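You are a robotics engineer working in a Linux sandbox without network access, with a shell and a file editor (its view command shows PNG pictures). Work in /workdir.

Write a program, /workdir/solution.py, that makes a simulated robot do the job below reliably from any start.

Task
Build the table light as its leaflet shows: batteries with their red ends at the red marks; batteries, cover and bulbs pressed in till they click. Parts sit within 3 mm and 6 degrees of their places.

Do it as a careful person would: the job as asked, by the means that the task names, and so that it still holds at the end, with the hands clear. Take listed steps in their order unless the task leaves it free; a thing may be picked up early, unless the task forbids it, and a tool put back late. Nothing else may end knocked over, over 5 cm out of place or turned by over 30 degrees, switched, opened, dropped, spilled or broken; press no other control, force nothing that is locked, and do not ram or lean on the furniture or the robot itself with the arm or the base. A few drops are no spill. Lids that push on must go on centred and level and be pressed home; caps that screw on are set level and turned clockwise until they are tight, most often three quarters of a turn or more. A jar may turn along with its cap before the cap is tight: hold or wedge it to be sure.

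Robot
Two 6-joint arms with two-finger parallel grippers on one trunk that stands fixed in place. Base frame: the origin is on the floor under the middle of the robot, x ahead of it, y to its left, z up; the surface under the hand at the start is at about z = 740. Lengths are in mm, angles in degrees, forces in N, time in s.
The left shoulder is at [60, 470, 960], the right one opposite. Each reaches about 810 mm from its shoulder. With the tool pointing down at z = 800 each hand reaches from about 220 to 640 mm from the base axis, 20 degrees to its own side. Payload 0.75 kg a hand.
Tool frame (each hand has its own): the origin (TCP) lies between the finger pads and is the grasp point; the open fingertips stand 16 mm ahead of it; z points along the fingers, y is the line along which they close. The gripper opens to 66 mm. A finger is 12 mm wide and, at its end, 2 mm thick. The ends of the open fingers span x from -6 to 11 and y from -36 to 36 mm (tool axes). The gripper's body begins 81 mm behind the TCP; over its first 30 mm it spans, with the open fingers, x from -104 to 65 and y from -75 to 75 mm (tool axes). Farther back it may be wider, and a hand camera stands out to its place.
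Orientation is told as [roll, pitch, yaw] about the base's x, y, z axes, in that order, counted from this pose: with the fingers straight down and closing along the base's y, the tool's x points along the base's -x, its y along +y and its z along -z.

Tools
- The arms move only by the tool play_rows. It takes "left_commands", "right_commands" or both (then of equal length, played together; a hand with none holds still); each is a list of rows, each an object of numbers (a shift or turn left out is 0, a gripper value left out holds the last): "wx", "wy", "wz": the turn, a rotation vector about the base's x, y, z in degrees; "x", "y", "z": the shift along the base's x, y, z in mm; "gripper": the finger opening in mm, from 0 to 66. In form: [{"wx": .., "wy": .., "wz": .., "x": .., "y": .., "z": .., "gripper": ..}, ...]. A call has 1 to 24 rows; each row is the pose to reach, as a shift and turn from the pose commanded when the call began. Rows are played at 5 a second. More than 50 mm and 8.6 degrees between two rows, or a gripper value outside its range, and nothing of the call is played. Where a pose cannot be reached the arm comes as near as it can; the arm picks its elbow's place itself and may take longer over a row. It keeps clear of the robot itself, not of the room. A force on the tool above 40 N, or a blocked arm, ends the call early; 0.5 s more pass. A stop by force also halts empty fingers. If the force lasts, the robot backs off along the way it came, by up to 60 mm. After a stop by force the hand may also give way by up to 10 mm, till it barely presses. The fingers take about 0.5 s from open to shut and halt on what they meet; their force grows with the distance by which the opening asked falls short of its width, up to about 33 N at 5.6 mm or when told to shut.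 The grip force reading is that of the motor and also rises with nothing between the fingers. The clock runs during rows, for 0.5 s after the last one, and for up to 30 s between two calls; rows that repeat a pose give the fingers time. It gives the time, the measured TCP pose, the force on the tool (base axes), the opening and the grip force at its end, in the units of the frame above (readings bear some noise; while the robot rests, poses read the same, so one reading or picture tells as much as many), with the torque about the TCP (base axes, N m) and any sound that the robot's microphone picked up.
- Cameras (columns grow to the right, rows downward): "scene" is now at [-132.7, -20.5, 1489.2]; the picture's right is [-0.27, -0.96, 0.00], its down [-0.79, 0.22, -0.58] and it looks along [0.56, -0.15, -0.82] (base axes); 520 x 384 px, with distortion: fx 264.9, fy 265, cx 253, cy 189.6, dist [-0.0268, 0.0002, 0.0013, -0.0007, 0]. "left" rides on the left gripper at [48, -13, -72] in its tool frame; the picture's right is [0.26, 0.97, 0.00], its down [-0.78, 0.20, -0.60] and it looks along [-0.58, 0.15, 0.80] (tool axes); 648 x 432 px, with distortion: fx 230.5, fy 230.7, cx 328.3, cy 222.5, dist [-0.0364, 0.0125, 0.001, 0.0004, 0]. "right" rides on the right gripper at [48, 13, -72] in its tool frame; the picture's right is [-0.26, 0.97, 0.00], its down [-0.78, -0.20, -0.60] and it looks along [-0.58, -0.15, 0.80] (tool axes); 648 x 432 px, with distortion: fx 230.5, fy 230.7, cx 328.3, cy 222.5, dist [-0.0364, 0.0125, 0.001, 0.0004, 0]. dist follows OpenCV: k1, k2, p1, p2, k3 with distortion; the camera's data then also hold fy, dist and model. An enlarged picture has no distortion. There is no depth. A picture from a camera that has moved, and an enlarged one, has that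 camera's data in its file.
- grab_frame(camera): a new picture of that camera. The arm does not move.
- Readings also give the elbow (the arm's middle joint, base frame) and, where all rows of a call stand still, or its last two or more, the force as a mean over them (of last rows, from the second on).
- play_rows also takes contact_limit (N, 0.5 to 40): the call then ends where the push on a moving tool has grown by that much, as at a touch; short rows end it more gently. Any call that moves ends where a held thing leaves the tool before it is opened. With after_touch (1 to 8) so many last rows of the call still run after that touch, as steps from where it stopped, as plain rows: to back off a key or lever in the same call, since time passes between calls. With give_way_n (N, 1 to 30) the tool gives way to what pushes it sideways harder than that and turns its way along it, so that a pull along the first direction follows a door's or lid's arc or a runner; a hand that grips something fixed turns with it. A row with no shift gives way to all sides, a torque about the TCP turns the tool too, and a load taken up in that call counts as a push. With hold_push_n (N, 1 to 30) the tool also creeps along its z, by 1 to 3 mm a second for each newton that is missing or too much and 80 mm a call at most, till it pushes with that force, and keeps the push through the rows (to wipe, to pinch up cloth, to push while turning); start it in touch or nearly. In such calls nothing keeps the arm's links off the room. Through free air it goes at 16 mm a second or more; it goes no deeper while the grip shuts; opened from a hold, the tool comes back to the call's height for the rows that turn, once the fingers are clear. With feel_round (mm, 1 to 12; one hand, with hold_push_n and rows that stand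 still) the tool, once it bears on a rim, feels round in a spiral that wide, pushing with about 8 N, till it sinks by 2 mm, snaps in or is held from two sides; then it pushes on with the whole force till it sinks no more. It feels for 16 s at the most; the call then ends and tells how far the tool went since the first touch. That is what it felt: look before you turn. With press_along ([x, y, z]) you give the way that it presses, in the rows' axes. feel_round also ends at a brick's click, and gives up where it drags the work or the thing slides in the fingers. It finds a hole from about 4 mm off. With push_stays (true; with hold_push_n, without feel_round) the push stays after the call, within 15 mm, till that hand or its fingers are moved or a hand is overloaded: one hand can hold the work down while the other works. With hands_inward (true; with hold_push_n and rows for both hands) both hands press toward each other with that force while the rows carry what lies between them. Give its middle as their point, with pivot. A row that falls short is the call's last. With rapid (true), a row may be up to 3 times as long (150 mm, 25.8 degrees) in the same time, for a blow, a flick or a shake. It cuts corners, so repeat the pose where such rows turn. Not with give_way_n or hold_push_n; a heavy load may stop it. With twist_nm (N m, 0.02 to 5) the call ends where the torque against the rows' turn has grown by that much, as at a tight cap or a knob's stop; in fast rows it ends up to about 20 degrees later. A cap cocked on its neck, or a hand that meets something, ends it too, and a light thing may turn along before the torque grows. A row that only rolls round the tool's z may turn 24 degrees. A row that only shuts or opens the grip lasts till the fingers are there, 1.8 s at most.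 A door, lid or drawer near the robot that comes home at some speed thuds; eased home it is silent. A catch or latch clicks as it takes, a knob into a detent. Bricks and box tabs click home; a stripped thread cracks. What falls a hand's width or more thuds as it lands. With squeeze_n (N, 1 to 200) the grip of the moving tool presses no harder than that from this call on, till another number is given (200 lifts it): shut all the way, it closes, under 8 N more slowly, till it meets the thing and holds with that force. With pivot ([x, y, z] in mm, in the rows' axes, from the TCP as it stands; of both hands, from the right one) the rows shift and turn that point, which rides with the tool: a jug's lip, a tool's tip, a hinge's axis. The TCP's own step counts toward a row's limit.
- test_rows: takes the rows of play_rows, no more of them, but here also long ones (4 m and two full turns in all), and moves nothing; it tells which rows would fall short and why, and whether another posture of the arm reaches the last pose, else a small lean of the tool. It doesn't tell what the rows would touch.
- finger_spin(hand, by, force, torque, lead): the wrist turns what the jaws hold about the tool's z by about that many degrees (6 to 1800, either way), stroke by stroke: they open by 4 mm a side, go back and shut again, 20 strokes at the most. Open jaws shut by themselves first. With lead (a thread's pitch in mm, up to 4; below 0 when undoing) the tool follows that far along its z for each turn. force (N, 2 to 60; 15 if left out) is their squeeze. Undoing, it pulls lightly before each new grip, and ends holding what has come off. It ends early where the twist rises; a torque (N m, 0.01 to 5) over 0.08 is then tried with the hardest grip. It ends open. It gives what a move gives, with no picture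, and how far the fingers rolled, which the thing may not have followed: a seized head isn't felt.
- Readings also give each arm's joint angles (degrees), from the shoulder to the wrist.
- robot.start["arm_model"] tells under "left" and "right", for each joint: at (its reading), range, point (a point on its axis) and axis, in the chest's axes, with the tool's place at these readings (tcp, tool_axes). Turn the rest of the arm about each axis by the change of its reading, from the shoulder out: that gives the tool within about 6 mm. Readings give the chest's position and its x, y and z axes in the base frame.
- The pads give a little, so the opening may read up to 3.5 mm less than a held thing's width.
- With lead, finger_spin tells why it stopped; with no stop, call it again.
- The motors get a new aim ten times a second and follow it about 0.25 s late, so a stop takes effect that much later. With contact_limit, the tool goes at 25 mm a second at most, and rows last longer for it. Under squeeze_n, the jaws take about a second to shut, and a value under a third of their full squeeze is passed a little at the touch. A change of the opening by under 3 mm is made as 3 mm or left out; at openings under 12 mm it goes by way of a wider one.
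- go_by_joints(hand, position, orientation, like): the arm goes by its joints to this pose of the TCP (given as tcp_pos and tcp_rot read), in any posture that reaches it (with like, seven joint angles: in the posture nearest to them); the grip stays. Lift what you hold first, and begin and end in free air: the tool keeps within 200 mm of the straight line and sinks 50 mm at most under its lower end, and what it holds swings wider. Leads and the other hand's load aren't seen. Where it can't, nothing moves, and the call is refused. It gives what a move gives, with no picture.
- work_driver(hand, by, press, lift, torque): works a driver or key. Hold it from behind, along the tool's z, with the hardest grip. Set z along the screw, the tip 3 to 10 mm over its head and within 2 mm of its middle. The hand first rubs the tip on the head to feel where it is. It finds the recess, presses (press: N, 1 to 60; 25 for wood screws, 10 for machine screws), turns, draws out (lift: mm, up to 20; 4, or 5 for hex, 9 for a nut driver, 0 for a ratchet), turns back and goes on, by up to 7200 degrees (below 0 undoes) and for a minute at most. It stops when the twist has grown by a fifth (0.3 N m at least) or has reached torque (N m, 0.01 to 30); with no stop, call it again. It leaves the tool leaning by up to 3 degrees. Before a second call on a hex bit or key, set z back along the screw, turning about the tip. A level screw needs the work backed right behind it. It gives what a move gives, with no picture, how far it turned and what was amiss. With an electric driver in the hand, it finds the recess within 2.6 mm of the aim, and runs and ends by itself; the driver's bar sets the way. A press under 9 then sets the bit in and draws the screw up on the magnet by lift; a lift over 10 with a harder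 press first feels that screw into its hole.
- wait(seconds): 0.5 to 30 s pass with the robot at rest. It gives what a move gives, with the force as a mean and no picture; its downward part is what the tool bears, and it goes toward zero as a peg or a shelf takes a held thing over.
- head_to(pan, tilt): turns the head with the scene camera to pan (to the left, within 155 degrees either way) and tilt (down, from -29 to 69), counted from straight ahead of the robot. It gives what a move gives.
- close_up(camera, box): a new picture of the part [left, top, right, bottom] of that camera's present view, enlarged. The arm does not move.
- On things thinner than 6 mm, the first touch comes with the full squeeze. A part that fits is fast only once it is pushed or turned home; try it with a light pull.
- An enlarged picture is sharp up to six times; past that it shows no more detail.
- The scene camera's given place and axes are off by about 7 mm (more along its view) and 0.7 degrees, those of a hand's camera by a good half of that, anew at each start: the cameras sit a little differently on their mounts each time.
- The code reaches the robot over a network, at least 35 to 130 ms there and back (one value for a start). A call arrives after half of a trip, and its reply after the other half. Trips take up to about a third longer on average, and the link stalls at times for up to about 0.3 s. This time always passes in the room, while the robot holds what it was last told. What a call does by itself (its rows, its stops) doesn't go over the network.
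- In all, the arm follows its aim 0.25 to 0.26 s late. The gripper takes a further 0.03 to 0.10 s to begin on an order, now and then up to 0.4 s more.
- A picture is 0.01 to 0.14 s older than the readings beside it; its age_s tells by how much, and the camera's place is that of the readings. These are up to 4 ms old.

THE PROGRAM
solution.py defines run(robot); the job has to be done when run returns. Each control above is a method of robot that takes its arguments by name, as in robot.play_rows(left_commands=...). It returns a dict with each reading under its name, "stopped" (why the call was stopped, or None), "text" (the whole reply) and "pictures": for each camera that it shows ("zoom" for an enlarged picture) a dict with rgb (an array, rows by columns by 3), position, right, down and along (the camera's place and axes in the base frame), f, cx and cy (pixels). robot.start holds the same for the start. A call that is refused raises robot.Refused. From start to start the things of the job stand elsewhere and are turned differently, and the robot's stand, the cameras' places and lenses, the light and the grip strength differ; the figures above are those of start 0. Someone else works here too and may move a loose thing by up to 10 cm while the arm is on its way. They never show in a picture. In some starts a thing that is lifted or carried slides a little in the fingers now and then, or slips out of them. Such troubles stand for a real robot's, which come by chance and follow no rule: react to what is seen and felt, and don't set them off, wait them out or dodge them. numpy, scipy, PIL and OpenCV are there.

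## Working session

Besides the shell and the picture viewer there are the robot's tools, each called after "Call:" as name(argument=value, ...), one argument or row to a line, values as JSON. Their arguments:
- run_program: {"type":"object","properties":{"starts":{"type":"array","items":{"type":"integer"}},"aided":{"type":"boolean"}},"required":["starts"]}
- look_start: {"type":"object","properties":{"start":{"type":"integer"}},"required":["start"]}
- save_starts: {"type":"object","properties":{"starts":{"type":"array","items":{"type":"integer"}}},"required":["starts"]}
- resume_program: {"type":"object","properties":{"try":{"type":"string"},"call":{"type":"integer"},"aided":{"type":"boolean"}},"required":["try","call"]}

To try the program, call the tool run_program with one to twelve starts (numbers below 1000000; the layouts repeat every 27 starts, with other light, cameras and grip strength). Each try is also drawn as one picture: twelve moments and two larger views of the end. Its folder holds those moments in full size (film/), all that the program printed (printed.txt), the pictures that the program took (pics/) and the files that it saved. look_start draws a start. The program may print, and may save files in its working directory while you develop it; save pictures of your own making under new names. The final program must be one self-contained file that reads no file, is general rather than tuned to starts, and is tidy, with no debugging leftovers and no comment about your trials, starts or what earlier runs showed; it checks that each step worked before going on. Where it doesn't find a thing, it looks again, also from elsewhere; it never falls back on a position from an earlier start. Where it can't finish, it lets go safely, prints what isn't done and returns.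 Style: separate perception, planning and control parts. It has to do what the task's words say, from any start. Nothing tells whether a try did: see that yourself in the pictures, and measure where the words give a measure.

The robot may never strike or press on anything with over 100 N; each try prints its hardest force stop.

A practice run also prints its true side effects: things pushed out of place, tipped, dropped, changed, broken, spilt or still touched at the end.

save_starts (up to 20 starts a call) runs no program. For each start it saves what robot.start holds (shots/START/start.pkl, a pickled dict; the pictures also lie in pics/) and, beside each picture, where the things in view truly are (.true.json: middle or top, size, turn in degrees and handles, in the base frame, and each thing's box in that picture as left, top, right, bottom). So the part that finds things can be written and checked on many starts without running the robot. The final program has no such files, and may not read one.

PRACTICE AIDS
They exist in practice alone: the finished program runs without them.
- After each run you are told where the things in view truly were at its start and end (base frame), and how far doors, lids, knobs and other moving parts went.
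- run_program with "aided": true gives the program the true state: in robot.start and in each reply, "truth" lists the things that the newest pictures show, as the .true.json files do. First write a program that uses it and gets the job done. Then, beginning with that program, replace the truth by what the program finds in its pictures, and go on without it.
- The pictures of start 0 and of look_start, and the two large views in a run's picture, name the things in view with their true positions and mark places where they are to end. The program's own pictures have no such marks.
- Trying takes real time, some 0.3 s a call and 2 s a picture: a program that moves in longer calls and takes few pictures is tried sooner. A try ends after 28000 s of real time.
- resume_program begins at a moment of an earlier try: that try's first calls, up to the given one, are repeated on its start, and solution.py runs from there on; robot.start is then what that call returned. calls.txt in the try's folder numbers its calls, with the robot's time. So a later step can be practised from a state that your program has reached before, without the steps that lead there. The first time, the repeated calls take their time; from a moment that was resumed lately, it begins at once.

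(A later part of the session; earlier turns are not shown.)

```bash
cd /workdir; cat src/m_control.py src/n_scout.py
```

```text
# ======================================================================================
# Control, part 1: moving a soft arm
# ======================================================================================

# A joint rests short of its aim, by LAG_UP after it went up and by LAG_DOWN after it went down.
LAG_UP = np.array([0.25, -0.35, -0.05, 0.25, 0.2, 0.4])
LAG_DOWN = np.array([-0.3, -1.6, -1.2, -0.2, -0.2, -0.35])
STIFFNESS = np.array([3.5, 3.8, 4.5, 1.0, 2.2, 0.5])  # N m for a degree
PLAY = LAG_UP - LAG_DOWN
STEP_NOISE = np.array([0.06, 0.13, 0.13, 0.12, 0.12, 0.12])
JOINT_SETS = (np.arange(1, 64)[:, None] >> np.arange(6)) & 1


class Trouble(Exception):
    """A step did not go as planned."""


class Arm:
    """One arm: what it reads, what it is told, and where that truly puts the tool."""

    def __init__(self, robot, hand, calibration):
        self.robot, self.hand, self.calibration = robot, hand, calibration
        self.take(robot.start)
        self.lens = robot.start["pictures"][hand]
        self.said_mount = inv(forward(hand, self.q)) @ said_pose(self.lens)
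        self.aim, self.slack, self.opening = self.q.copy(), np.zeros(6), FULL_OPENING
        self.clicks, self.load = 0, None

    def take(self, reply):
        self.reply, self.q = reply, read_posture(reply, self.hand)
        self.width = reply[self.hand + "_width"]
        self.force = np.array(reply[self.hand + "_ft_force"], float)

    @property
    def offsets(self):
        return self.calibration.offsets(self.hand)

    @property
    def mount(self):
        return self.said_mount @ self.calibration.mount_error(self.hand)

    @property
    def tool(self):
        return self.tool_at(self.q)

    def tool_at(self, q):
        return forward(self.hand, q + self.offsets)

    def posture_for(self, T):
        return inverse(self.hand, T) - self.offsets

    def view_from(self, T):
        """A stand-in for the view that the open hand's camera would have with the tool at T."""
        return View(self.lens["rgb"], 1.1 * self.lens["f"], (self.lens["cx"], self.lens["cy"]), T @ self.mount,
                    finger_blinds(self.mount, FULL_OPENING))

    def reset_to(self, q):
        """Goes to a posture by the robot's own way, which leaves no doubt about the aim."""
        T = forward(self.hand, q)
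        turn = Rotation.from_matrix(T[:3, :3] @ TOOL_DOWN).as_euler("xyz", degrees=True)
        before = self.q
        self.take(self.robot.go_by_joints(hand=self.hand, position=T[:3, 3].tolist(), orientation=turn.tolist(),
                                          like=np.insert(q, 2, 0.0).tolist()))
        self.aim, self.slack = np.array(q, float), np.clip(self.q - before, -1, 1)

    def play(self, aims, opening=None, **options):
        """Plays one row for each aim. Raises Trouble if the arm is stopped or falls short."""
        self.opening = self.opening if opening is None else float(np.clip(opening, 0, FULL_OPENING))
        for first in range(0, len(aims), 24):
            part, origin = aims[first:first + 24], forward(self.hand, self.aim)
            rows = [dict(zip(("x", "y", "z", "wx", "wy", "wz"), twist_between(origin, T).tolist()))
                    for T in forward(self.hand, np.array(part))]
            if opening is not None:
                rows = [dict(row, gripper=self.opening) for row in rows]
            self.take(self.robot.play_rows(**{self.hand + "_commands": rows}, **options))
            self.clicks += "click" in self.reply["text"]
            short = [key for key in self.reply if "out of reach" in key]
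            if self.reply["stopped"] or short:
                self.aim, self.slack = self.q.copy(), np.zeros(6)
                raise Trouble(self.reply["stopped"] or short[0])
            for aim in part:
                self.slack = np.clip(self.slack + 2 * (aim - self.aim) / PLAY, -1, 1)
                self.aim = np.array(aim)

    def follow(self, postures, opening=None, speed=44.0, rest=0):
        """Moves through the postures at up to speed mm a row, aiming ahead by the joints' lag."""
        slack, aims, at = self.slack, [], self.q
        for goal in postures:
            for q in in_steps(self.hand, [at, goal], speed, 7.0 * speed / 44)[1:]:
                slack = np.clip(slack + 3 * (q - at) / PLAY, -1, 1)
                aims.append(q + LAG_DOWN + (slack + 1) / 2 * PLAY)
                at = q
            aims.append(aims[-1])
        aims = in_steps(self.hand, [self.aim, *aims[:-1]], *((140, 24) if speed > 50 else (49, 8.4)))[1:]
        self.play([*aims, *[aims[-1]] * rest], opening, **({"rapid": True} if speed > 50 else {}))

    @property
    def sag(self):
        """How far the aim is off the joints in free air, apart from their play."""
        return self.aim - self.q - self.slack * PLAY / 2

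    def glide(self, T, step=10.0, sag=None, **options):
        """Moves the tool straight to T, at step mm a row, aiming as far off as the joints now sag."""
        twist, sag = twist_between(self.tool, T), self.sag if sag is None else sag
        count = int(max(np.linalg.norm(twist[:3]) / step, np.linalg.norm(twist[3:]) / 5)) + 1
        slack, at, aims = self.slack, self.q, []
        for k in range(1, count + 1):
            q = self.posture_for(twist_pose(twist * k / count, self.tool[:3, 3]) @ self.tool)
            slack = np.clip(slack + (q - at) / 0.08, -1, 1)
            aims.append(q + sag + slack * PLAY / 2)
            at = q
        self.play(in_steps(self.hand, [self.aim, *aims], 49, 8.4)[1:], **options)

    def nudge(self, T, point, weights, tries=6):
        """Brings the tool to T in small steps, each by the joints that can make it most surely,
        until the twist left at a point of the tool, times the weights, is under 1."""
        for _ in range(tries):
            centre = apply(self.tool, point)
            miss = weights * twist_between(self.tool, T, centre)
            if np.linalg.norm(miss) < 1:
                break
            J = weights[:, None] * jacobian(self.hand, self.q + self.offsets, centre)
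            used = J * JOINT_SETS[:, None]
            across = np.swapaxes(used, 1, 2)
            steps = np.linalg.solve(across @ used + 0.1 * np.eye(6), (across @ miss)[..., None])[..., 0]
            noise = STEP_NOISE * JOINT_SETS * (1 + np.abs(np.sign(steps) - self.slack) / 2)
            step = steps[(((miss - steps @ J.T) ** 2).sum(axis=1) + noise ** 2 @ (J ** 2).sum(axis=0) / 3).argmin()]
            q0, a0, s0 = self.q, self.aim, self.slack  #D
            self.play([self.aim + step + (step != 0) * (np.sign(step) - self.slack) * PLAY / 2] * 2)
            note('~nudge', hand=self.hand, q=q0, step=step, slack=s0, daim=self.aim - a0, dq=self.q - q0, lag=self.aim - self.q, miss=miss / weights)  #D
        return np.linalg.norm(weights * twist_between(self.tool, T, apply(self.tool, point)))

    def press(self, aim, point, newtons):
        """Presses straight down at a point of the tool, from the aim at which it just touches."""
        J = jacobian(self.hand, self.q + self.offsets, apply(self.tool, point))
        lean = -newtons * np.degrees(J[2]) / 1000 / STIFFNESS
        self.play(np.linspace(self.aim, aim + lean, 4)[[1, 2, 3, 3]])

    def relax(self, sag):
        """Takes the load off the tool and leaves it where it is."""
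        self.play(np.linspace(self.aim, self.q + sag, 4)[1:])
        self.slack = np.zeros(6)

    def set_opening(self, opening, **options):
        self.play([self.aim] * 3, opening, **options)


# ======================================================================================
# Control, part 2: looking round the bench
# ======================================================================================

ROOF = block("roof", (150, 760), (-700, 700), (700, 882))
# Where a hand looks at its side of the bench: (x from the middle of the mat, distance, lean).
SIDE_STOPS = [(0, 330, 20), (110, 290, 30), (-130, 290, 30), (0, 300, 35)]
BASE_STOPS = [(260, 45), (230, 55)]
HEAD_POSES = [(0, 52), (-7, 47), (7, 57)]


class Crew:
    """Both arms and the cameras. One arm works at a time, while the other is parked."""

    def __init__(self, robot):
        self.calibration = Calibration()
        self.eyes = Eyes(robot, self.calibration)
        self.arms = [Arm(robot, hand, self.calibration) for hand in SIDE]

    def travel(self, arm, goal, things, opening=None):
        self.park(things, but=arm)
        way, room = route(arm, goal, things, max(arm.width, opening or 0), arm.load)
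        note('travel', goal=goal.round(), room=room, n=len(way)) if room < 3 else None  #D
        arm.follow(way, opening, speed=90 if arm.load is None else 44, rest=1)

    def park(self, things, but=None):
        for arm in self.arms:
            if arm is not but and np.abs(arm.q - PARKED).max() > 10:
                arm.follow(route(arm, PARKED, things, arm.width, arm.load)[0], speed=90)


class Scout:
    """Finds out what is where."""

    def __init__(self, crew):
        self.crew, self.calibration, self.eyes = crew, crew.calibration, crew.eyes
        self.bench, self.marks, self.views = None, [], []

    def survey(self):
        """Maps the bench, calibrates the arms on it and reads the leaflet; gives the leaflet's steps."""
        for arm in self.crew.arms:
            arm.reset_to(PARKED)
        steps = None
        for pan, tilt in HEAD_POSES:
            self.eyes.aim_head(pan, tilt)
            if self.bench is None:
                self._map_bench()
            if self.bench is not None:
                steps = self._read_leaflet()
            if steps:
                break
        else:
            raise Trouble("the base, the mats or the leaflet cannot be made out")
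        self.bench.seats = [seat for step in steps for seat in step]
        self._tour(self.crew.arms, calibrating=True)
        self.marks.remove(self.bench.base)
        self._search()
        return steps

    def _map_bench(self):
        view = self.eyes.overview()
        found = [find_base(view, BASE)]
        if found[0][0] is None:
            return
        y, aside = found[0][0].T[1, 3], np.arange(190, 350, 60)
        found += [find_mat(view, "tray", TRAY, y + aside), find_mat(view, "mat", MAT, y - aside)]
        wide = self.eyes.from_head([(x, y, z) for x, z in ((590, TABLE_Z), (900, 1020)) for y in (-420, 400)])
        leaflet = find_leaflet(wide)[0]
        note('wide', wide, [leaflet] if leaflet else [])  #D
        if leaflet is None or any(thing is None for thing, _ in found):
            return
        for thing, fit in found:
            self.calibration.add_landmark(thing.name, thing.T)
            self.calibration.sight(view, thing.name, fit)
        self.calibration.solve()
        self.marks, self.views = [thing for thing, _ in found], [view]
        self.bench = Bench(*self.marks, leaflet)
        self.leaflet_seen = (wide, inv(wide.T) @ leaflet.T)

    def _read_leaflet(self):
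        wide, seen = self.leaflet_seen
        leaflet = self.bench.leaflet
        leaflet.T = self.calibration.camera(wide.source) @ seen
        view = self.eyes.from_head(apply(leaflet.T, [(0, y, z) for y in (-215, 215) for z in (-5, 300)]))
        leaflet.T = track(leaflet, [view], (), spread(4, 4, 4, 0.5, 0.5, 1)).T
        self.leaflet_seen = (view, inv(view.T) @ leaflet.T)
        reading = read_leaflet(view, leaflet)
        note('leaflet', view, [leaflet], reading=reading)  #D
        return reading and building_steps(*reading)

    def _side_of(self, arm):
        """The mat on an arm's side, and spots all over the ground where parts of that side may be."""
        mat, ys = (self.bench.tray, (-240, 201)) if arm.hand == "left" else (self.bench.mat, (-160, 201))
        return mat, apply(mat.T, [(x, y, 10) for x in range(-200, 201, 40) for y in range(*ys, 40)])

    def _cover(self, views, spots):
        """How well the views show each spot; each steep view adds 1."""
        return sum((view.shows(spots) * np.clip((unit(view.eye - spots)[:, 2] - 0.6) / 0.3, 0, 1)
                    for view in views if view.source[0] != "scene"), np.zeros(len(spots)))

    def _tour(self, arms, calibrating=False):
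        for arm in arms:
            mat = self._side_of(arm)[0]
            for k, (x, distance, lean) in enumerate(SIDE_STOPS):
                self.look_at(arm, apply(mat.T, (x, 0, 15)), distance, lean, mat, calibrating)
                if calibrating and arm.hand not in self.calibration.mounts:
                    self._sight_fingers(arm)
                if calibrating and k % 2 == 0:
                    self.look_at(arm, self.bench.base.centre, *BASE_STOPS[k // 2], self.bench.base, True)

    def _sight_fingers(self, arm):
        ends = [(x, y, z) for x in (-15, 18) for y in (-52, 52) for z in (-14, 20)]
        view = self.eyes.from_hand(arm, apply(arm.tool, ends))
        fit = find_fingers(view, arm.said_mount)
        note('fingers', view, share=fit.share, n=fit.count, off=twist_between(np.eye(4), fit.T))  #D
        if fit.share > 0.7:
            self.calibration.sight_fingers(arm.hand, arm.said_mount, fit)

    def look_at(self, arm, target, distance, lean, mark=None, calibrating=False):
        """Takes a view of the target from above; None if the arm finds no place for that."""
        bench, calibration = self.bench, self.calibration
        things = [ROOF, TRUNK, Thing("leaflet", LEAFLET, bench.leaflet.T, berth=25.0)]
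        q = np.vstack([viewpoints(arm, target, distance * k, -UP, lean) for k in (1, 1.25)])
        q = q[arm_gaps(arm, q, FULL_OPENING, things).min(axis=1) > 0] if len(q) else q
        if not len(q):
            return None
        spots = apply(mark.T, mark.corners) if mark is bench.base else self._side_of(arm)[1]
        spots = spots if mark else target + 50 * directions(20) * [1, 1, 0.3]
        eyes = (arm.tool_at(q) @ arm.mount)[:, None, :3, 3]
        cover = in_sight(arm, q, spots, FULL_OPENING) * np.clip((unit(eyes - spots)[..., 2] - 0.6) / 0.3, 0, 1)
        score = (3 if mark is bench.base else 20) * (cover * 0.3 ** self._cover(self.views, spots)).mean(axis=1)
        score -= np.abs(q - arm.q).max(axis=1) / 100
        if calibrating:
            score += [calibration.gain((arm.hand, each, forward(arm.hand, each) @ arm.said_mount), target, mark.name)
                      for each in q]
        self.crew.travel(arm, q[score.argmax()], things, FULL_OPENING)
        view = self.eyes.from_hand(arm, np.vstack([target, spots[in_sight(arm, arm.q[None], spots, FULL_OPENING)[0]]]), 0.55)
        sighted = [self._sight(view, thing) for thing in sorted(self.marks, key=lambda thing: thing is not mark)]
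        note('tour', view, self.marks, hand=arm.hand, q=arm.q.round(), ok=sighted)  #D
        if any(sighted) or not calibrating:
            self.views.append(view)
        return view

    def _sight(self, view, mark):
        """Betters the calibration by a landmark, if the view shows enough of it."""
        calibration = self.calibration
        if len(visible_edges(view, mark.shape, mark.T)) < 50 or view.scale(mark.centre) < 0.7:
            return False
        doubt = 2 * calibration.doubt(view.source, mark.centre, mark.name)
        fit = align(mark, [view], (), doubt + spread(3, 3, 3, 1, 1, 1), 2, track(mark, [view], (), doubt).T)
        if fit.share < 0.6 or fit.count < 50:
            return False
        calibration.sight(view, mark.name, fit)
        calibration.solve()
        for thing in self.marks:
            thing.T = calibration.landmark(thing.name)
        for each in (view, *self.views):
            each.T = calibration.camera(each.source)
        leaflet_view, seen = self.leaflet_seen
        self.bench.leaflet.T = calibration.camera(leaflet_view.source) @ seen
        return True

    def _search(self, rounds=3):
        """Finds the loose parts in the views, and looks again where some are missing or doubtful."""
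        bench, checked = self.bench, []
        for more in range(rounds, -1, -1):
            bench.parts = [part for part in bench.parts if part not in bench.loose or part.credit > SURE]
            search = Search(bench, self.views)
            if "cover" in bench.missing():
                search.find_cover()
            if not bench.clutter and self.views[0].source[0] == "scene":
                search.find_clutter()
            for name in sorted(set(bench.missing()) & set(KINDS), key=lambda name: -KINDS[name].stencils[0].shape.radius):
                search.find(KINDS[name], bench.missing()[name])
            for part in bench.loose:
                bench.settle(part)
            doubtful = [part.centre for part in bench.loose if part.credit <= SURE
                        and all(np.linalg.norm(part.centre - point) > 25 for point in checked)]
            note('search', missing=bench.missing(), doubtful=[(p.name, p.centre.round(), round(p.credit, 2)) for p in bench.loose if p.credit <= SURE])  #D
            if not more or not (doubtful or bench.missing()):
                break
            for point in doubtful[:3]:
                checked.append(point)
                self._look_closer(point)
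            for arm in self._arms_for(bench.missing()):
                spots = self._side_of(arm)[1]
                for _ in range(2):
                    nearby = np.linalg.norm(spots[:, None] - spots, axis=2) < 70
                    self._look_closer(spots[(nearby @ 0.2 ** self._cover(self.views, spots)).argmax()])

    def _arms_for(self, names):
        hands = {"right" if name == "cover" or "shade" in name else "left" for name in names}
        return [arm for arm in self.crew.arms if arm.hand in hands]

    def _look_closer(self, point):
        for arm in sorted(self.crew.arms, key=lambda arm: np.linalg.norm(SHOULDER[arm.hand] - point)):
            if self.look_at(arm, point, 230, 45) is not None:
                return

    def seek(self, lost):
        """Seeks a part that is not where it was: round there first, then all over the bench."""
        self.bench.parts, self.views = [part for part in self.bench.parts if part is not lost], []
        self._look_closer(lost.centre)
        if self.views:
            self._search(rounds=0)
        if lost.name in self.bench.missing() or any(part.credit <= SURE for part in self.bench.loose):
            self.take_stock()

    def take_stock(self):
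        """Forgets the loose parts, and finds them and the base afresh."""
        bench = self.bench
        self.crew.park(bench.obstacles())
        self.eyes.aim_head(*HEAD_POSES[0])
        self.views = [self.eyes.overview()]
        bench.parts = [part for part in bench.parts if part not in bench.loose]
        self.find_base(self.views[0])
        self._tour(self._arms_for(bench.missing()))
        self._search()

    def find_base(self, overview=None):
        """Finds the base again, near where it was or else anywhere on the bench."""
        bench, base = self.bench, self.bench.base
        riders = [part for part in bench.parts if part not in bench.loose]
        for pan, tilt in HEAD_POSES:
            if overview is None:
                self.crew.park(bench.obstacles())
                self.eyes.aim_head(pan, tilt)
                overview = self.eyes.overview()
            fit = track(base, [overview], riders, spread(6, 6, 1, 0.3, 0.3, 4))
            if fit.share < 0.7:
                fit = max(fit, find_base(overview, base.shape)[1] or fit, key=lambda fit: fit.share)
            note('base', overview, [Thing('base', base.shape, fit.T)], share=fit.share, place=flat_place(fit.T))  #D
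            if fit.share > 0.5:
                return bench.move_base(flat_pose(*overview.at_height(overview.project(fit.T[:3, 3]), TABLE_Z)[:2],
                                                 flat_place(fit.T)[2]))
            overview = None
        raise Trouble("the base cannot be found")
```

```bash
cd /workdir; cat src/o_build.py exp/dog.py exp/tiny.py tools/build.sh tools/show.py tools/lib.py
```

```text
# ======================================================================================
# Control, part 3: picking parts up and putting them in place
# ======================================================================================

PADS = np.array([PAD_X, 0.0, 10.0])
PICK_WEIGHTS = np.array([1.1, 1.1, 1.1, 0.4, 0.4, 0.4])
TOUCH = 4.0
CLICK_PUSHES = (12.0, 20.0, 28.0)


class Lost(Trouble):
    """A part is not where it should be."""

    def __init__(self, part, why):
        super().__init__(f"{part.name}: {why}")
        self.part = part


class Carry:
    """One part in one hand, from its pick to its release."""

    def __init__(self, crew, planner, move):
        self.crew, self.planner, self.bench, self.move = crew, planner, planner.bench, move
        self.part, self.arm, self.hold = move.part, move.arm, None

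    def inspect(self):
        """Measures the part from close by and suits the move to that; gives the tool's pose for the grip."""
        for _ in range(3):
            move, part = self.move, self.part
            self.arm = arm = move.arm
            self.crew.travel(arm, self.planner.look_posture(move), self.bench.obstacles(), FULL_OPENING)
            view = self.crew.eyes.from_hand(arm, part.centre + (part.reach + 14) * directions(30))
            T0 = part.T  #D
            if not gauge_loose(part, view, self.bench):
                raise Lost(part, "not found where it was")
            self.over = self.bench.settle(part)
            self.move = self.planner.revised(move)
            note('inspect', d=twist_between(T0, part.T, part.centre), over=self.over, grip=None if self.move is None else (rotvec(TOOL_DOWN @ self.move.grip.T[:3, :3]).round(), self.move.opening, round(self.move.cost, 1)))  #D
            if self.move is None:
                raise Trouble(f"{part.name}: out of reach where it is")
            change = twist_between(move.tool, self.move.tool)
            if self.move.arm is arm and np.linalg.norm(change[3:]) < 28:
                break
        self.arm = self.move.arm
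        return shifted(self.move.tool, self.over * UP)

    def pick(self):
        tool = self.inspect()
        arm, part, grip, up = self.arm, self.part, self.move.grip, way_in(tool)
        self.crew.travel(arm, arm.posture_for(shifted(tool, HOVER * up)), self.bench.obstacles(), self.move.opening)
        for height, step in ((18, 14), (0, 6)):
            arm.glide(shifted(tool, height * up), step)
            left = arm.nudge(shifted(tool, height * up), PADS, PICK_WEIGHTS, tries=4)
        sag, miss = arm.sag, twist_between(tool, arm.tool)
        self.hold = centred(inv(arm.tool) @ shifted(part.T, self.over * UP), inv(grip.T))
        arm.set_opening(0, squeeze_n=grip.squeeze)
        note('grip', left=left, miss=miss, width=arm.width, f=arm.force, ff=arm.reply[arm.hand + '_finger_force'])  #D
        caught = grip.width - 5 < arm.width < grip.width + 3
        if not caught:
            arm.set_opening(self.move.opening)
        arm.glide(shifted(arm.tool, HOVER * up), 9, sag)
        if not caught:
            raise Trouble(f"{part.name}: the grip missed")
        self.look(first=True)

    def look(self, guide=None, target=None, first=False):
        """Measures how the part sits in the hand; with a guide, gives the target as the guide shows it."""
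        arm, part, bench = self.arm, self.part, self.bench
        part.T = arm.tool @ self.hold
        if arm.width < self.move.grip.width - 6:
            arm.load = None
            raise Lost(part, "it slipped out of the fingers")
        points = part.centre + (part.reach + 6) * directions(30)
        if guide:
            points = np.vstack([points, target[:3, 3] + 32 * directions(20)])
        view = self.crew.eyes.from_hand(arm, points, 0.55 if guide in (bench.base, bench.tray) else 0.3)
        fit = gauge_held(part, view, arm.tool, bench.sight_blockers(but=part))
        note('held', view, [Thing(part.name, part.shape, fit.T)], share=fit.share, n=fit.count, d=twist_between(self.hold, inv(arm.tool) @ fit.T, PADS), w=arm.width)  #D
        if fit.share > 0.45:
            self.hold = inv(arm.tool) @ fit.T
        part.T = arm.tool @ self.hold
        arm.load = apply(self.hold, part.corners)
        if guide:
            seen = gauge_guide(guide, view, bench.sight_blockers(but=guide))
            note('guide', view, [Thing(guide.name, guide.shape, seen.T), part], bench.sight_blockers(but=guide), share=seen.share, n=seen.count, d=twist_between(guide.T, seen.T, target[:3, 3]))  #D
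            if seen.share < 0.45 or seen.count < 20:
                raise Lost(guide, "not found where it was")
            return like(part.shape, seen.T @ inv(guide.T) @ target, part.T)

    def put(self):
        arm, part, spot, grip = self.arm, self.part, self.move.spot, self.move.grip
        held = [Grip(inv(self.hold), grip.width, grip.squeeze, 0.0)]
        reach = next((reach for reach in (self.planner.puts(arm, part, spot, held, leeway) for leeway in (0, 2, 4))
                      if np.isfinite(reach.costs[0])), None)
        if reach is None:
            raise Trouble(f"{part.name}: it sits so in the fingers that it cannot be put in place")
        things = self.bench.obstacles(but=part)
        self.crew.travel(arm, arm.posture_for(shifted(reach.tools[0], spot.hover * UP)), things)
        if spot.guide:
            self.insert(spot)
        else:
            self.lay_down(spot)

    def line_up(self, target, height, tries=6):
        """Brings the part to so many mm over the target."""
        arm, part = self.arm, self.part
        tool = shifted(target, height * UP) @ inv(self.hold)
        upright = abs(target[2, 2]) > 0.9 and isinstance(part.shape, Turned)
        lead = apply(self.hold, np.zeros(3) if upright else part.middle)
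        turn = 0.7 if upright else max(0.8, part.reach / 35)
        if np.linalg.norm(apply(tool, lead) - apply(arm.tool, lead)) > 6:
            arm.glide(tool)
        return arm.nudge(tool, lead, np.array([2.2, 2.2, 0.7, turn, turn, 0.1 if upright else turn]), tries)

    def insert(self, spot):
        arm, part = self.arm, self.part
        clicks = spot.seat is not None and spot.seat.clicks
        target = self.look(spot.guide, spot.T)
        for attempt in range(3):
            self.line_up(target, spot.clear + 3.5, tries=3)
            target = self.look(spot.guide, spot.T)
            left = self.line_up(target, spot.clear + 3.5)
            if spot.clear > spot.entry:
                left = self.line_up(target, spot.entry + 3)
            sag, heard = arm.sag, arm.clicks
            note('lined', left=left, miss=twist_between(target, arm.tool @ self.hold), f=arm.force, lag=arm.aim - arm.q)  #D
            arm.glide(target @ inv(self.hold), 4)
            touch, lead = arm.aim, apply(self.hold, part.middle)
            note('touch', miss=twist_between(target, arm.tool @ self.hold), f=arm.force, click=arm.clicks - heard)  #D
            for newtons in (TOUCH, *CLICK_PUSHES * clicks):
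                arm.press(touch, lead, newtons)
                high = (arm.tool @ self.hold)[2, 3] - target[2, 3]
                note('press', N=newtons, miss=twist_between(target, arm.tool @ self.hold), f=arm.force, click=arm.clicks - heard, w=arm.width, text=arm.reply['text'] if arm.clicks > heard else '')  #D
                if arm.clicks > heard or high > spot.entry - 1.5:
                    break
            arm.relax(sag)
            target = self.look(spot.guide, spot.T)
            off = twist_between(target, part.T)
            note('seated', off=off, f=arm.force)  #D
            if off[2] < 2 and (arm.clicks > heard or not clicks):
                break
            arm.glide(shifted(arm.tool, (spot.clear + 3.5 - off[2]) * UP), 6, sag)
        else:
            raise Trouble(f"{part.name}: it does not go in")
        self.let_go(sag, spot.hover)
        part.T = like(part.shape, spot.T, part.T)
        if spot.seat:
            self.bench.seat(part, spot.seat)

    def lay_down(self, spot):
        arm, part = self.arm, self.part
        self.look()
        target = like(part.shape, spot.T, part.T)
        self.line_up(target, 6, tries=2)
        sag = arm.sag
        arm.glide(shifted(target, -1.5 * UP) @ inv(self.hold), 3)
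        arm.relax(sag)
        part.T = arm.tool @ self.hold
        self.bench.settle(part)
        self.let_go(sag, spot.hover)

    def let_go(self, sag, height):
        arm = self.arm
        arm.set_opening(self.move.grip.width + 2 * RELEASE_GAP, squeeze_n=FULL_SQUEEZE)
        arm.load = None
        arm.glide(shifted(arm.tool, height * way_in(arm.tool)), 8, sag)
        note('released', self.crew.eyes.from_hand(arm, self.part.centre + 45 * directions(30)), [self.part])  #D


def centred(hold, planned):
    """A part's pose in the tool frame once the pads have drawn it to their middle and squared it."""
    error = twist_between(planned, hold, PADS)
    return twist_pose(error * [1, 0, 1, 0.3, 1, 0.3], PADS) @ planned


class Builder:
    """Works through the leaflet's steps."""

    def __init__(self, robot):
        self.crew = Crew(robot)
        self.scout = Scout(self.crew)
        self.steps = self.planner = None

    def prepare(self):
        self.steps = self.scout.survey()
        self.planner = Planner(self.crew.arms, self.scout.bench)

    def place_base(self):
        """Draws the base to where the arms can work on it."""
        crew, bench = self.crew, self.scout.bench
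        for _ in range(3):
            plan = self.planner.best_drag(least_gain=4.0)
            if plan is None:
                break
            arm, grip, path = plan
            tool, things = path[0] @ grip.T, bench.obstacles()
            crew.travel(arm, arm.posture_for(shifted(tool, HOVER * UP)), things, FULL_OPENING)
            view = crew.eyes.from_hand(arm, apply(bench.base.T, bench.base.corners), 0.55)
            seen = gauge_guide(bench.base, view, bench.parts)
            note('dragfrom', view, [Thing('base', BASE, seen.T)], share=seen.share, d=twist_between(bench.base.T, seen.T), to=flat_place(path[-1]))  #D
            if seen.share < 0.6:
                self.scout.find_base()
                continue
            tool = seen.T @ grip.T
            arm.glide(shifted(tool, 15 * UP), opening=grip.width + 10)
            arm.nudge(shifted(tool, 15 * UP), PADS, PICK_WEIGHTS)
            arm.glide(tool, 6)
            sag = arm.sag
            arm.set_opening(0, squeeze_n=grip.squeeze)
            note('grip', width=arm.width)  #D
            if abs(arm.width - grip.width) < 4:
                arm.follow(list(arm.posture_for(path[1::2] @ grip.T)) + [arm.posture_for(path[-1] @ grip.T)], speed=18)
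                arm.relax(arm.sag * 0 + (LAG_UP + LAG_DOWN) / 2)
                bench.move_base(arm.tool @ inv(grip.T))
            arm.set_opening(grip.width + 10)
            arm.glide(shifted(arm.tool, HOVER * UP))
            self.scout.find_base()

    def build(self):
        for step in self.steps:
            for _ in range(4 * len(step) + 4):
                seats = [seat for seat in step if seat.part is None]
                if not seats:
                    break
                checkpoint(self)  #D
                try:
                    self.work_on(seats)
                except Lost as lost:
                    print(lost)
                    if any(arm.load is not None for arm in self.crew.arms): raise  #D
                    self.scout.seek(lost.part)

    def work_on(self, seats):
        planner = self.planner
        move = planner.next_move(seats) or planner.next_move(seats, leeway=2.5)
        if move is None:
            parts = [part for part in planner.bench.loose if any(part.shape is seat.shape for seat in seats)]
            move = next(filter(None, map(planner.clearing_move, planner.in_the_way(parts))), None)
        if move is None:
            raise Trouble("no way is found to go on")
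        note('MOVE', part=move.part.name, at=move.part.centre.round(), arm=move.arm.hand, cost=move.cost, to=move.spot.T[:3, 3].round(), seat=bool(move.spot.seat))  #D
        carry = Carry(self.crew, planner, move)
        carry.pick()
        carry.put()


def run(robot):
    builder = Builder(robot)
    builder.prepare()
    checkpoint(builder)  #D
    builder.place_base()
    builder.build()
    builder.crew.park(builder.scout.bench.obstacles())


import os,pickle,io,time as _time
_N=dict(n=0,calls=0,t=0.)
np.set_printoptions(precision=2,suppress=True,linewidth=250)
def _fmt(v):
    if isinstance(v,np.ndarray): return '['+' '.join(f'{x:.1f}'.replace('.0','') if abs(x)>20 else f'{x:.1f}' for x in v.ravel())+']'
    return f'{v:.2f}' if isinstance(v,(float,np.floating)) else str(v)
def _pack(o):
    f=io.BytesIO(); names={id(v):k for k,v in globals().items() if isinstance(v,(type,Thing,Blocks,Turned)) and getattr(v,'__module__',__name__)==Thing.__module__}
    names.update({id(v):f'STEMS[{k}]' for k,v in STEMS.items()}); names.update({id(v):f'SHADES["{k}"]' for k,v in SHADES.items()})
    class P(pickle.Pickler):
        def persistent_id(s,x):
            if isinstance(x,_Rec): return '_N["robot"]'
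            return names.get(id(x))
        def reducer_override(s,x):
            if type(x) is View: return View,(x.rgb,x.f,x.centre,x.T,x.blinds,x.source)
            return NotImplemented
    P(f).dump(o); return f.getvalue()
def _unpack(fn):
    class U(pickle.Unpickler):
        def persistent_load(s,k): return eval(k,globals())
    return U(open(fn,'rb')).load()
def note(tag,view=None,things=(),others=(),**d):
    _N['n']+=1; n=_N['n']
    if tag[0]=='~':
        with open('dbg/data.pkl','ab') as f: pickle.dump((n,tag,d),f)
        return
    with open('log.txt','a') as f: print(f"{n} c{_N['calls']} {_N['t']:.0f}s {tag} "+' '.join(f'{k}={_fmt(v)}' for k,v in d.items() if not isinstance(v,str) or v),file=f)
    if view is not None: open(f'dbg/{n:04d}_{tag}.pkl','wb').write(_pack(dict(view=view,things=list(things),others=list(others),d=d)))
def checkpoint(b): open(f"dbg/state_{_N['calls']}.pkl",'wb').write(_pack(b))
class _Rec:
    def __init__(s,r): s._r=r; s.start=r.start; s.Refused=r.Refused
    def __getattr__(s,k):
        f=getattr(s._r,k)
        def g(**a):
            r=f(**a); _N['calls']+=1; _N['t']=r.get('time',_N['t'])
            if k!='close_up':
                with open('dbg/calls.pkl','ab') as h: pickle.dump((_N['calls'],k,a,{x:y for x,y in r.items() if x not in('pictures','truth')}),h)
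            if r.get('stopped'): note('STOP',why=r['stopped'],text=r['text'])
            return r
        return g
_run=run
def run(robot):
    import signal,threading,sys; os.makedirs('dbg',exist_ok=True)
    def boom(*a): raise TimeoutError('watchdog')
    try: signal.signal(signal.SIGALRM,boom); signal.alarm(LIMIT)
    except Exception as e: print('no alarm',e)
    def die(): print('watchdog kill'); sys.stdout.flush(); os._exit(3)
    t=threading.Timer(LIMIT+30,die); t.daemon=True; t.start(); _N['robot']=robot=_Rec(robot)
    try:
        if RESUME:
            b=_unpack(RESUME); _N['calls']=int(RESUME.split('_')[-1][:-4]); resume(b)
        else: _run(robot)
    finally: t.cancel(); signal.alarm(0)
def resume(b):
    if not any(s.part for s in b.scout.bench.seats): b.place_base()
    b.build(); b.crew.park(b.scout.bench.obstacles())
def _run(robot):
    c=Calibration(); a=Arm(robot,'left',c); L=[]; a.reset_to(np.array([57.,40,72,10,65,60]))
    def go(tag,d,n=2):
        a.play([a.aim+d]*n); L.append((tag,a.aim.copy(),a.q.copy(),np.delete(a.reply['left_joint angles'],2),a.force))
    for k in range(4): go('zero',0)
    for j in (0,1,2,4):
        e=np.eye(6)[j]; go('pre',1.5*e)
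        for k in range(6): go(f'up{j}',.12*e)
        go('zero',0)
        for k in range(9): go(f'dn{j}',-.2*e)
    for k in range(3):
        go('big',(-1)**k*np.array([2,3,2,2,-3,2.]),1)
        a.take(robot.wait(seconds=.5)); L.append(('wait',a.aim.copy(),a.q.copy(),np.delete(a.reply['left_joint angles'],2),a.force)); go('zero',0,1); go('zero',0,5)
    pickle.dump(L,open('L.pkl','wb'))
#!/bin/sh
# build.sh [LIMIT seconds] [state file to resume from] [extra file]: sources + practice harness -> solution.py
cd /workdir; (cat src/*.py; echo "LIMIT=${1:-2400}; RESUME='$2'"; cat exp/dog.py $3) > solution.py; python3 -m py_compile solution.py
"""show.py RUN n1 n2 ...: overlays of noted views -> v/a.png"""
exec(open('/workdir/tools/lib.py').read())
def unpack(fn):
    class U(pickle.Unpickler):
        def persistent_load(s,k): return None if k.startswith('_N') else eval(k,globals())
    return U(open(fn,'rb')).load()
def rundir(r): return _g.glob(f'/workdir/runs/{r}*')[0]
def noted(r,n): return unpack(_g.glob(f'{rundir(r)}/dbg/{int(n):04d}_*.pkl')[0])
if __name__=='__main__':
    ims=[]; r=sys.argv[1]; W=int(os.environ.get('W',500))
    for n in sys.argv[2:]:
        if '_' in n: r=n; continue
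        D=noted(r,n); v=D['view']; v.rgb=np.clip((v.rgb/255.)**.75*265,0,255).astype(np.uint8)
        im=draw(v,[] if os.environ.get('RAW') else [visible_edges(v,t.shape,t.T,[o for o in D['others'] if o.name!=t.name or t.name=='stem' and np.linalg.norm(o.centre-t.centre)>15]) for t in D['things']],W/v.size[0]); cv2.putText(im,n,(3,14),0,.5,(0,0,255),1); ims.append(im)
    sheet(ims,min(len(ims),max(1,1500//W)))
def stream(fn):
    with open(fn,'rb') as f:
        while True:
            try: yield pickle.load(f)
            except EOFError: return
import glob as _g,pickle,sys,json,time,os
for _f in sorted(_g.glob('/workdir/src/*.py')): exec(compile(open(_f).read(),_f,'exec'))
note=lambda *a,**k:None
np.set_printoptions(precision=2,suppress=True,linewidth=170)
sys.path.insert(0,'/workdir/tools')
def draw(view,rows_list,scale=1,box=None):
    im=cv2.resize(view.rgb[...,::-1],None,fx=scale,fy=scale,interpolation=cv2.INTER_CUBIC)
    for rows,c in zip(rows_list,[(0,255,0),(255,255,0),(255,0,255),(0,255,255)]*19):
        if len(rows):
            for p in view.project(rows[:,:3]):
                if np.abs(p).max()<1e4: cv2.circle(im,tuple((((p+.5)*scale-.5)*16).astype(int).tolist()),10,c,-1,cv2.LINE_AA,4)
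    if box is not None: x0,y0,x1,y1=(np.maximum(np.array(box),0)*scale).astype(int); im=im[y0:y1,x0:x1]
    return im
def sheet(ims,cols,fn='/workdir/v/a.png'):
    H=max(i.shape[0] for i in ims);W=max(i.shape[1] for i in ims)
    ims=[np.pad(i,((0,H-i.shape[0]),(0,W-i.shape[1]),(0,0))) for i in ims]
    while len(ims)%cols: ims.append(np.zeros_like(ims[0]))
    cv2.imwrite(fn,np.vstack([np.hstack(ims[i:i+cols]) for i in range(0,len(ims),cols)]))
def mkview(p):
    U,_,V=np.linalg.svd(np.c_[p['right'],p['down'],p['along']])
    return View(p['rgb'],p['f'],(p['cx'],p['cy']),pose(U@V,p['position']))
def crop(v,rows,c,mm,px=300):
    z=px/(mm*v.scale(c)); M=np.c_[z*np.eye(2),px/2-z*v.project(c)]; im=cv2.warpAffine(np.clip((v.rgb[...,::-1]/255.)**.7*270,0,255).astype(np.uint8),M,(px,px),flags=cv2.INTER_CUBIC)
    if len(rows):
      for q in v.project(rows[:,:3]): cv2.circle(im,tuple(((M@np.r_[q,1])*16).astype(int).tolist()),14,(0,255,0),-1,cv2.LINE_AA,4)
    return im
```

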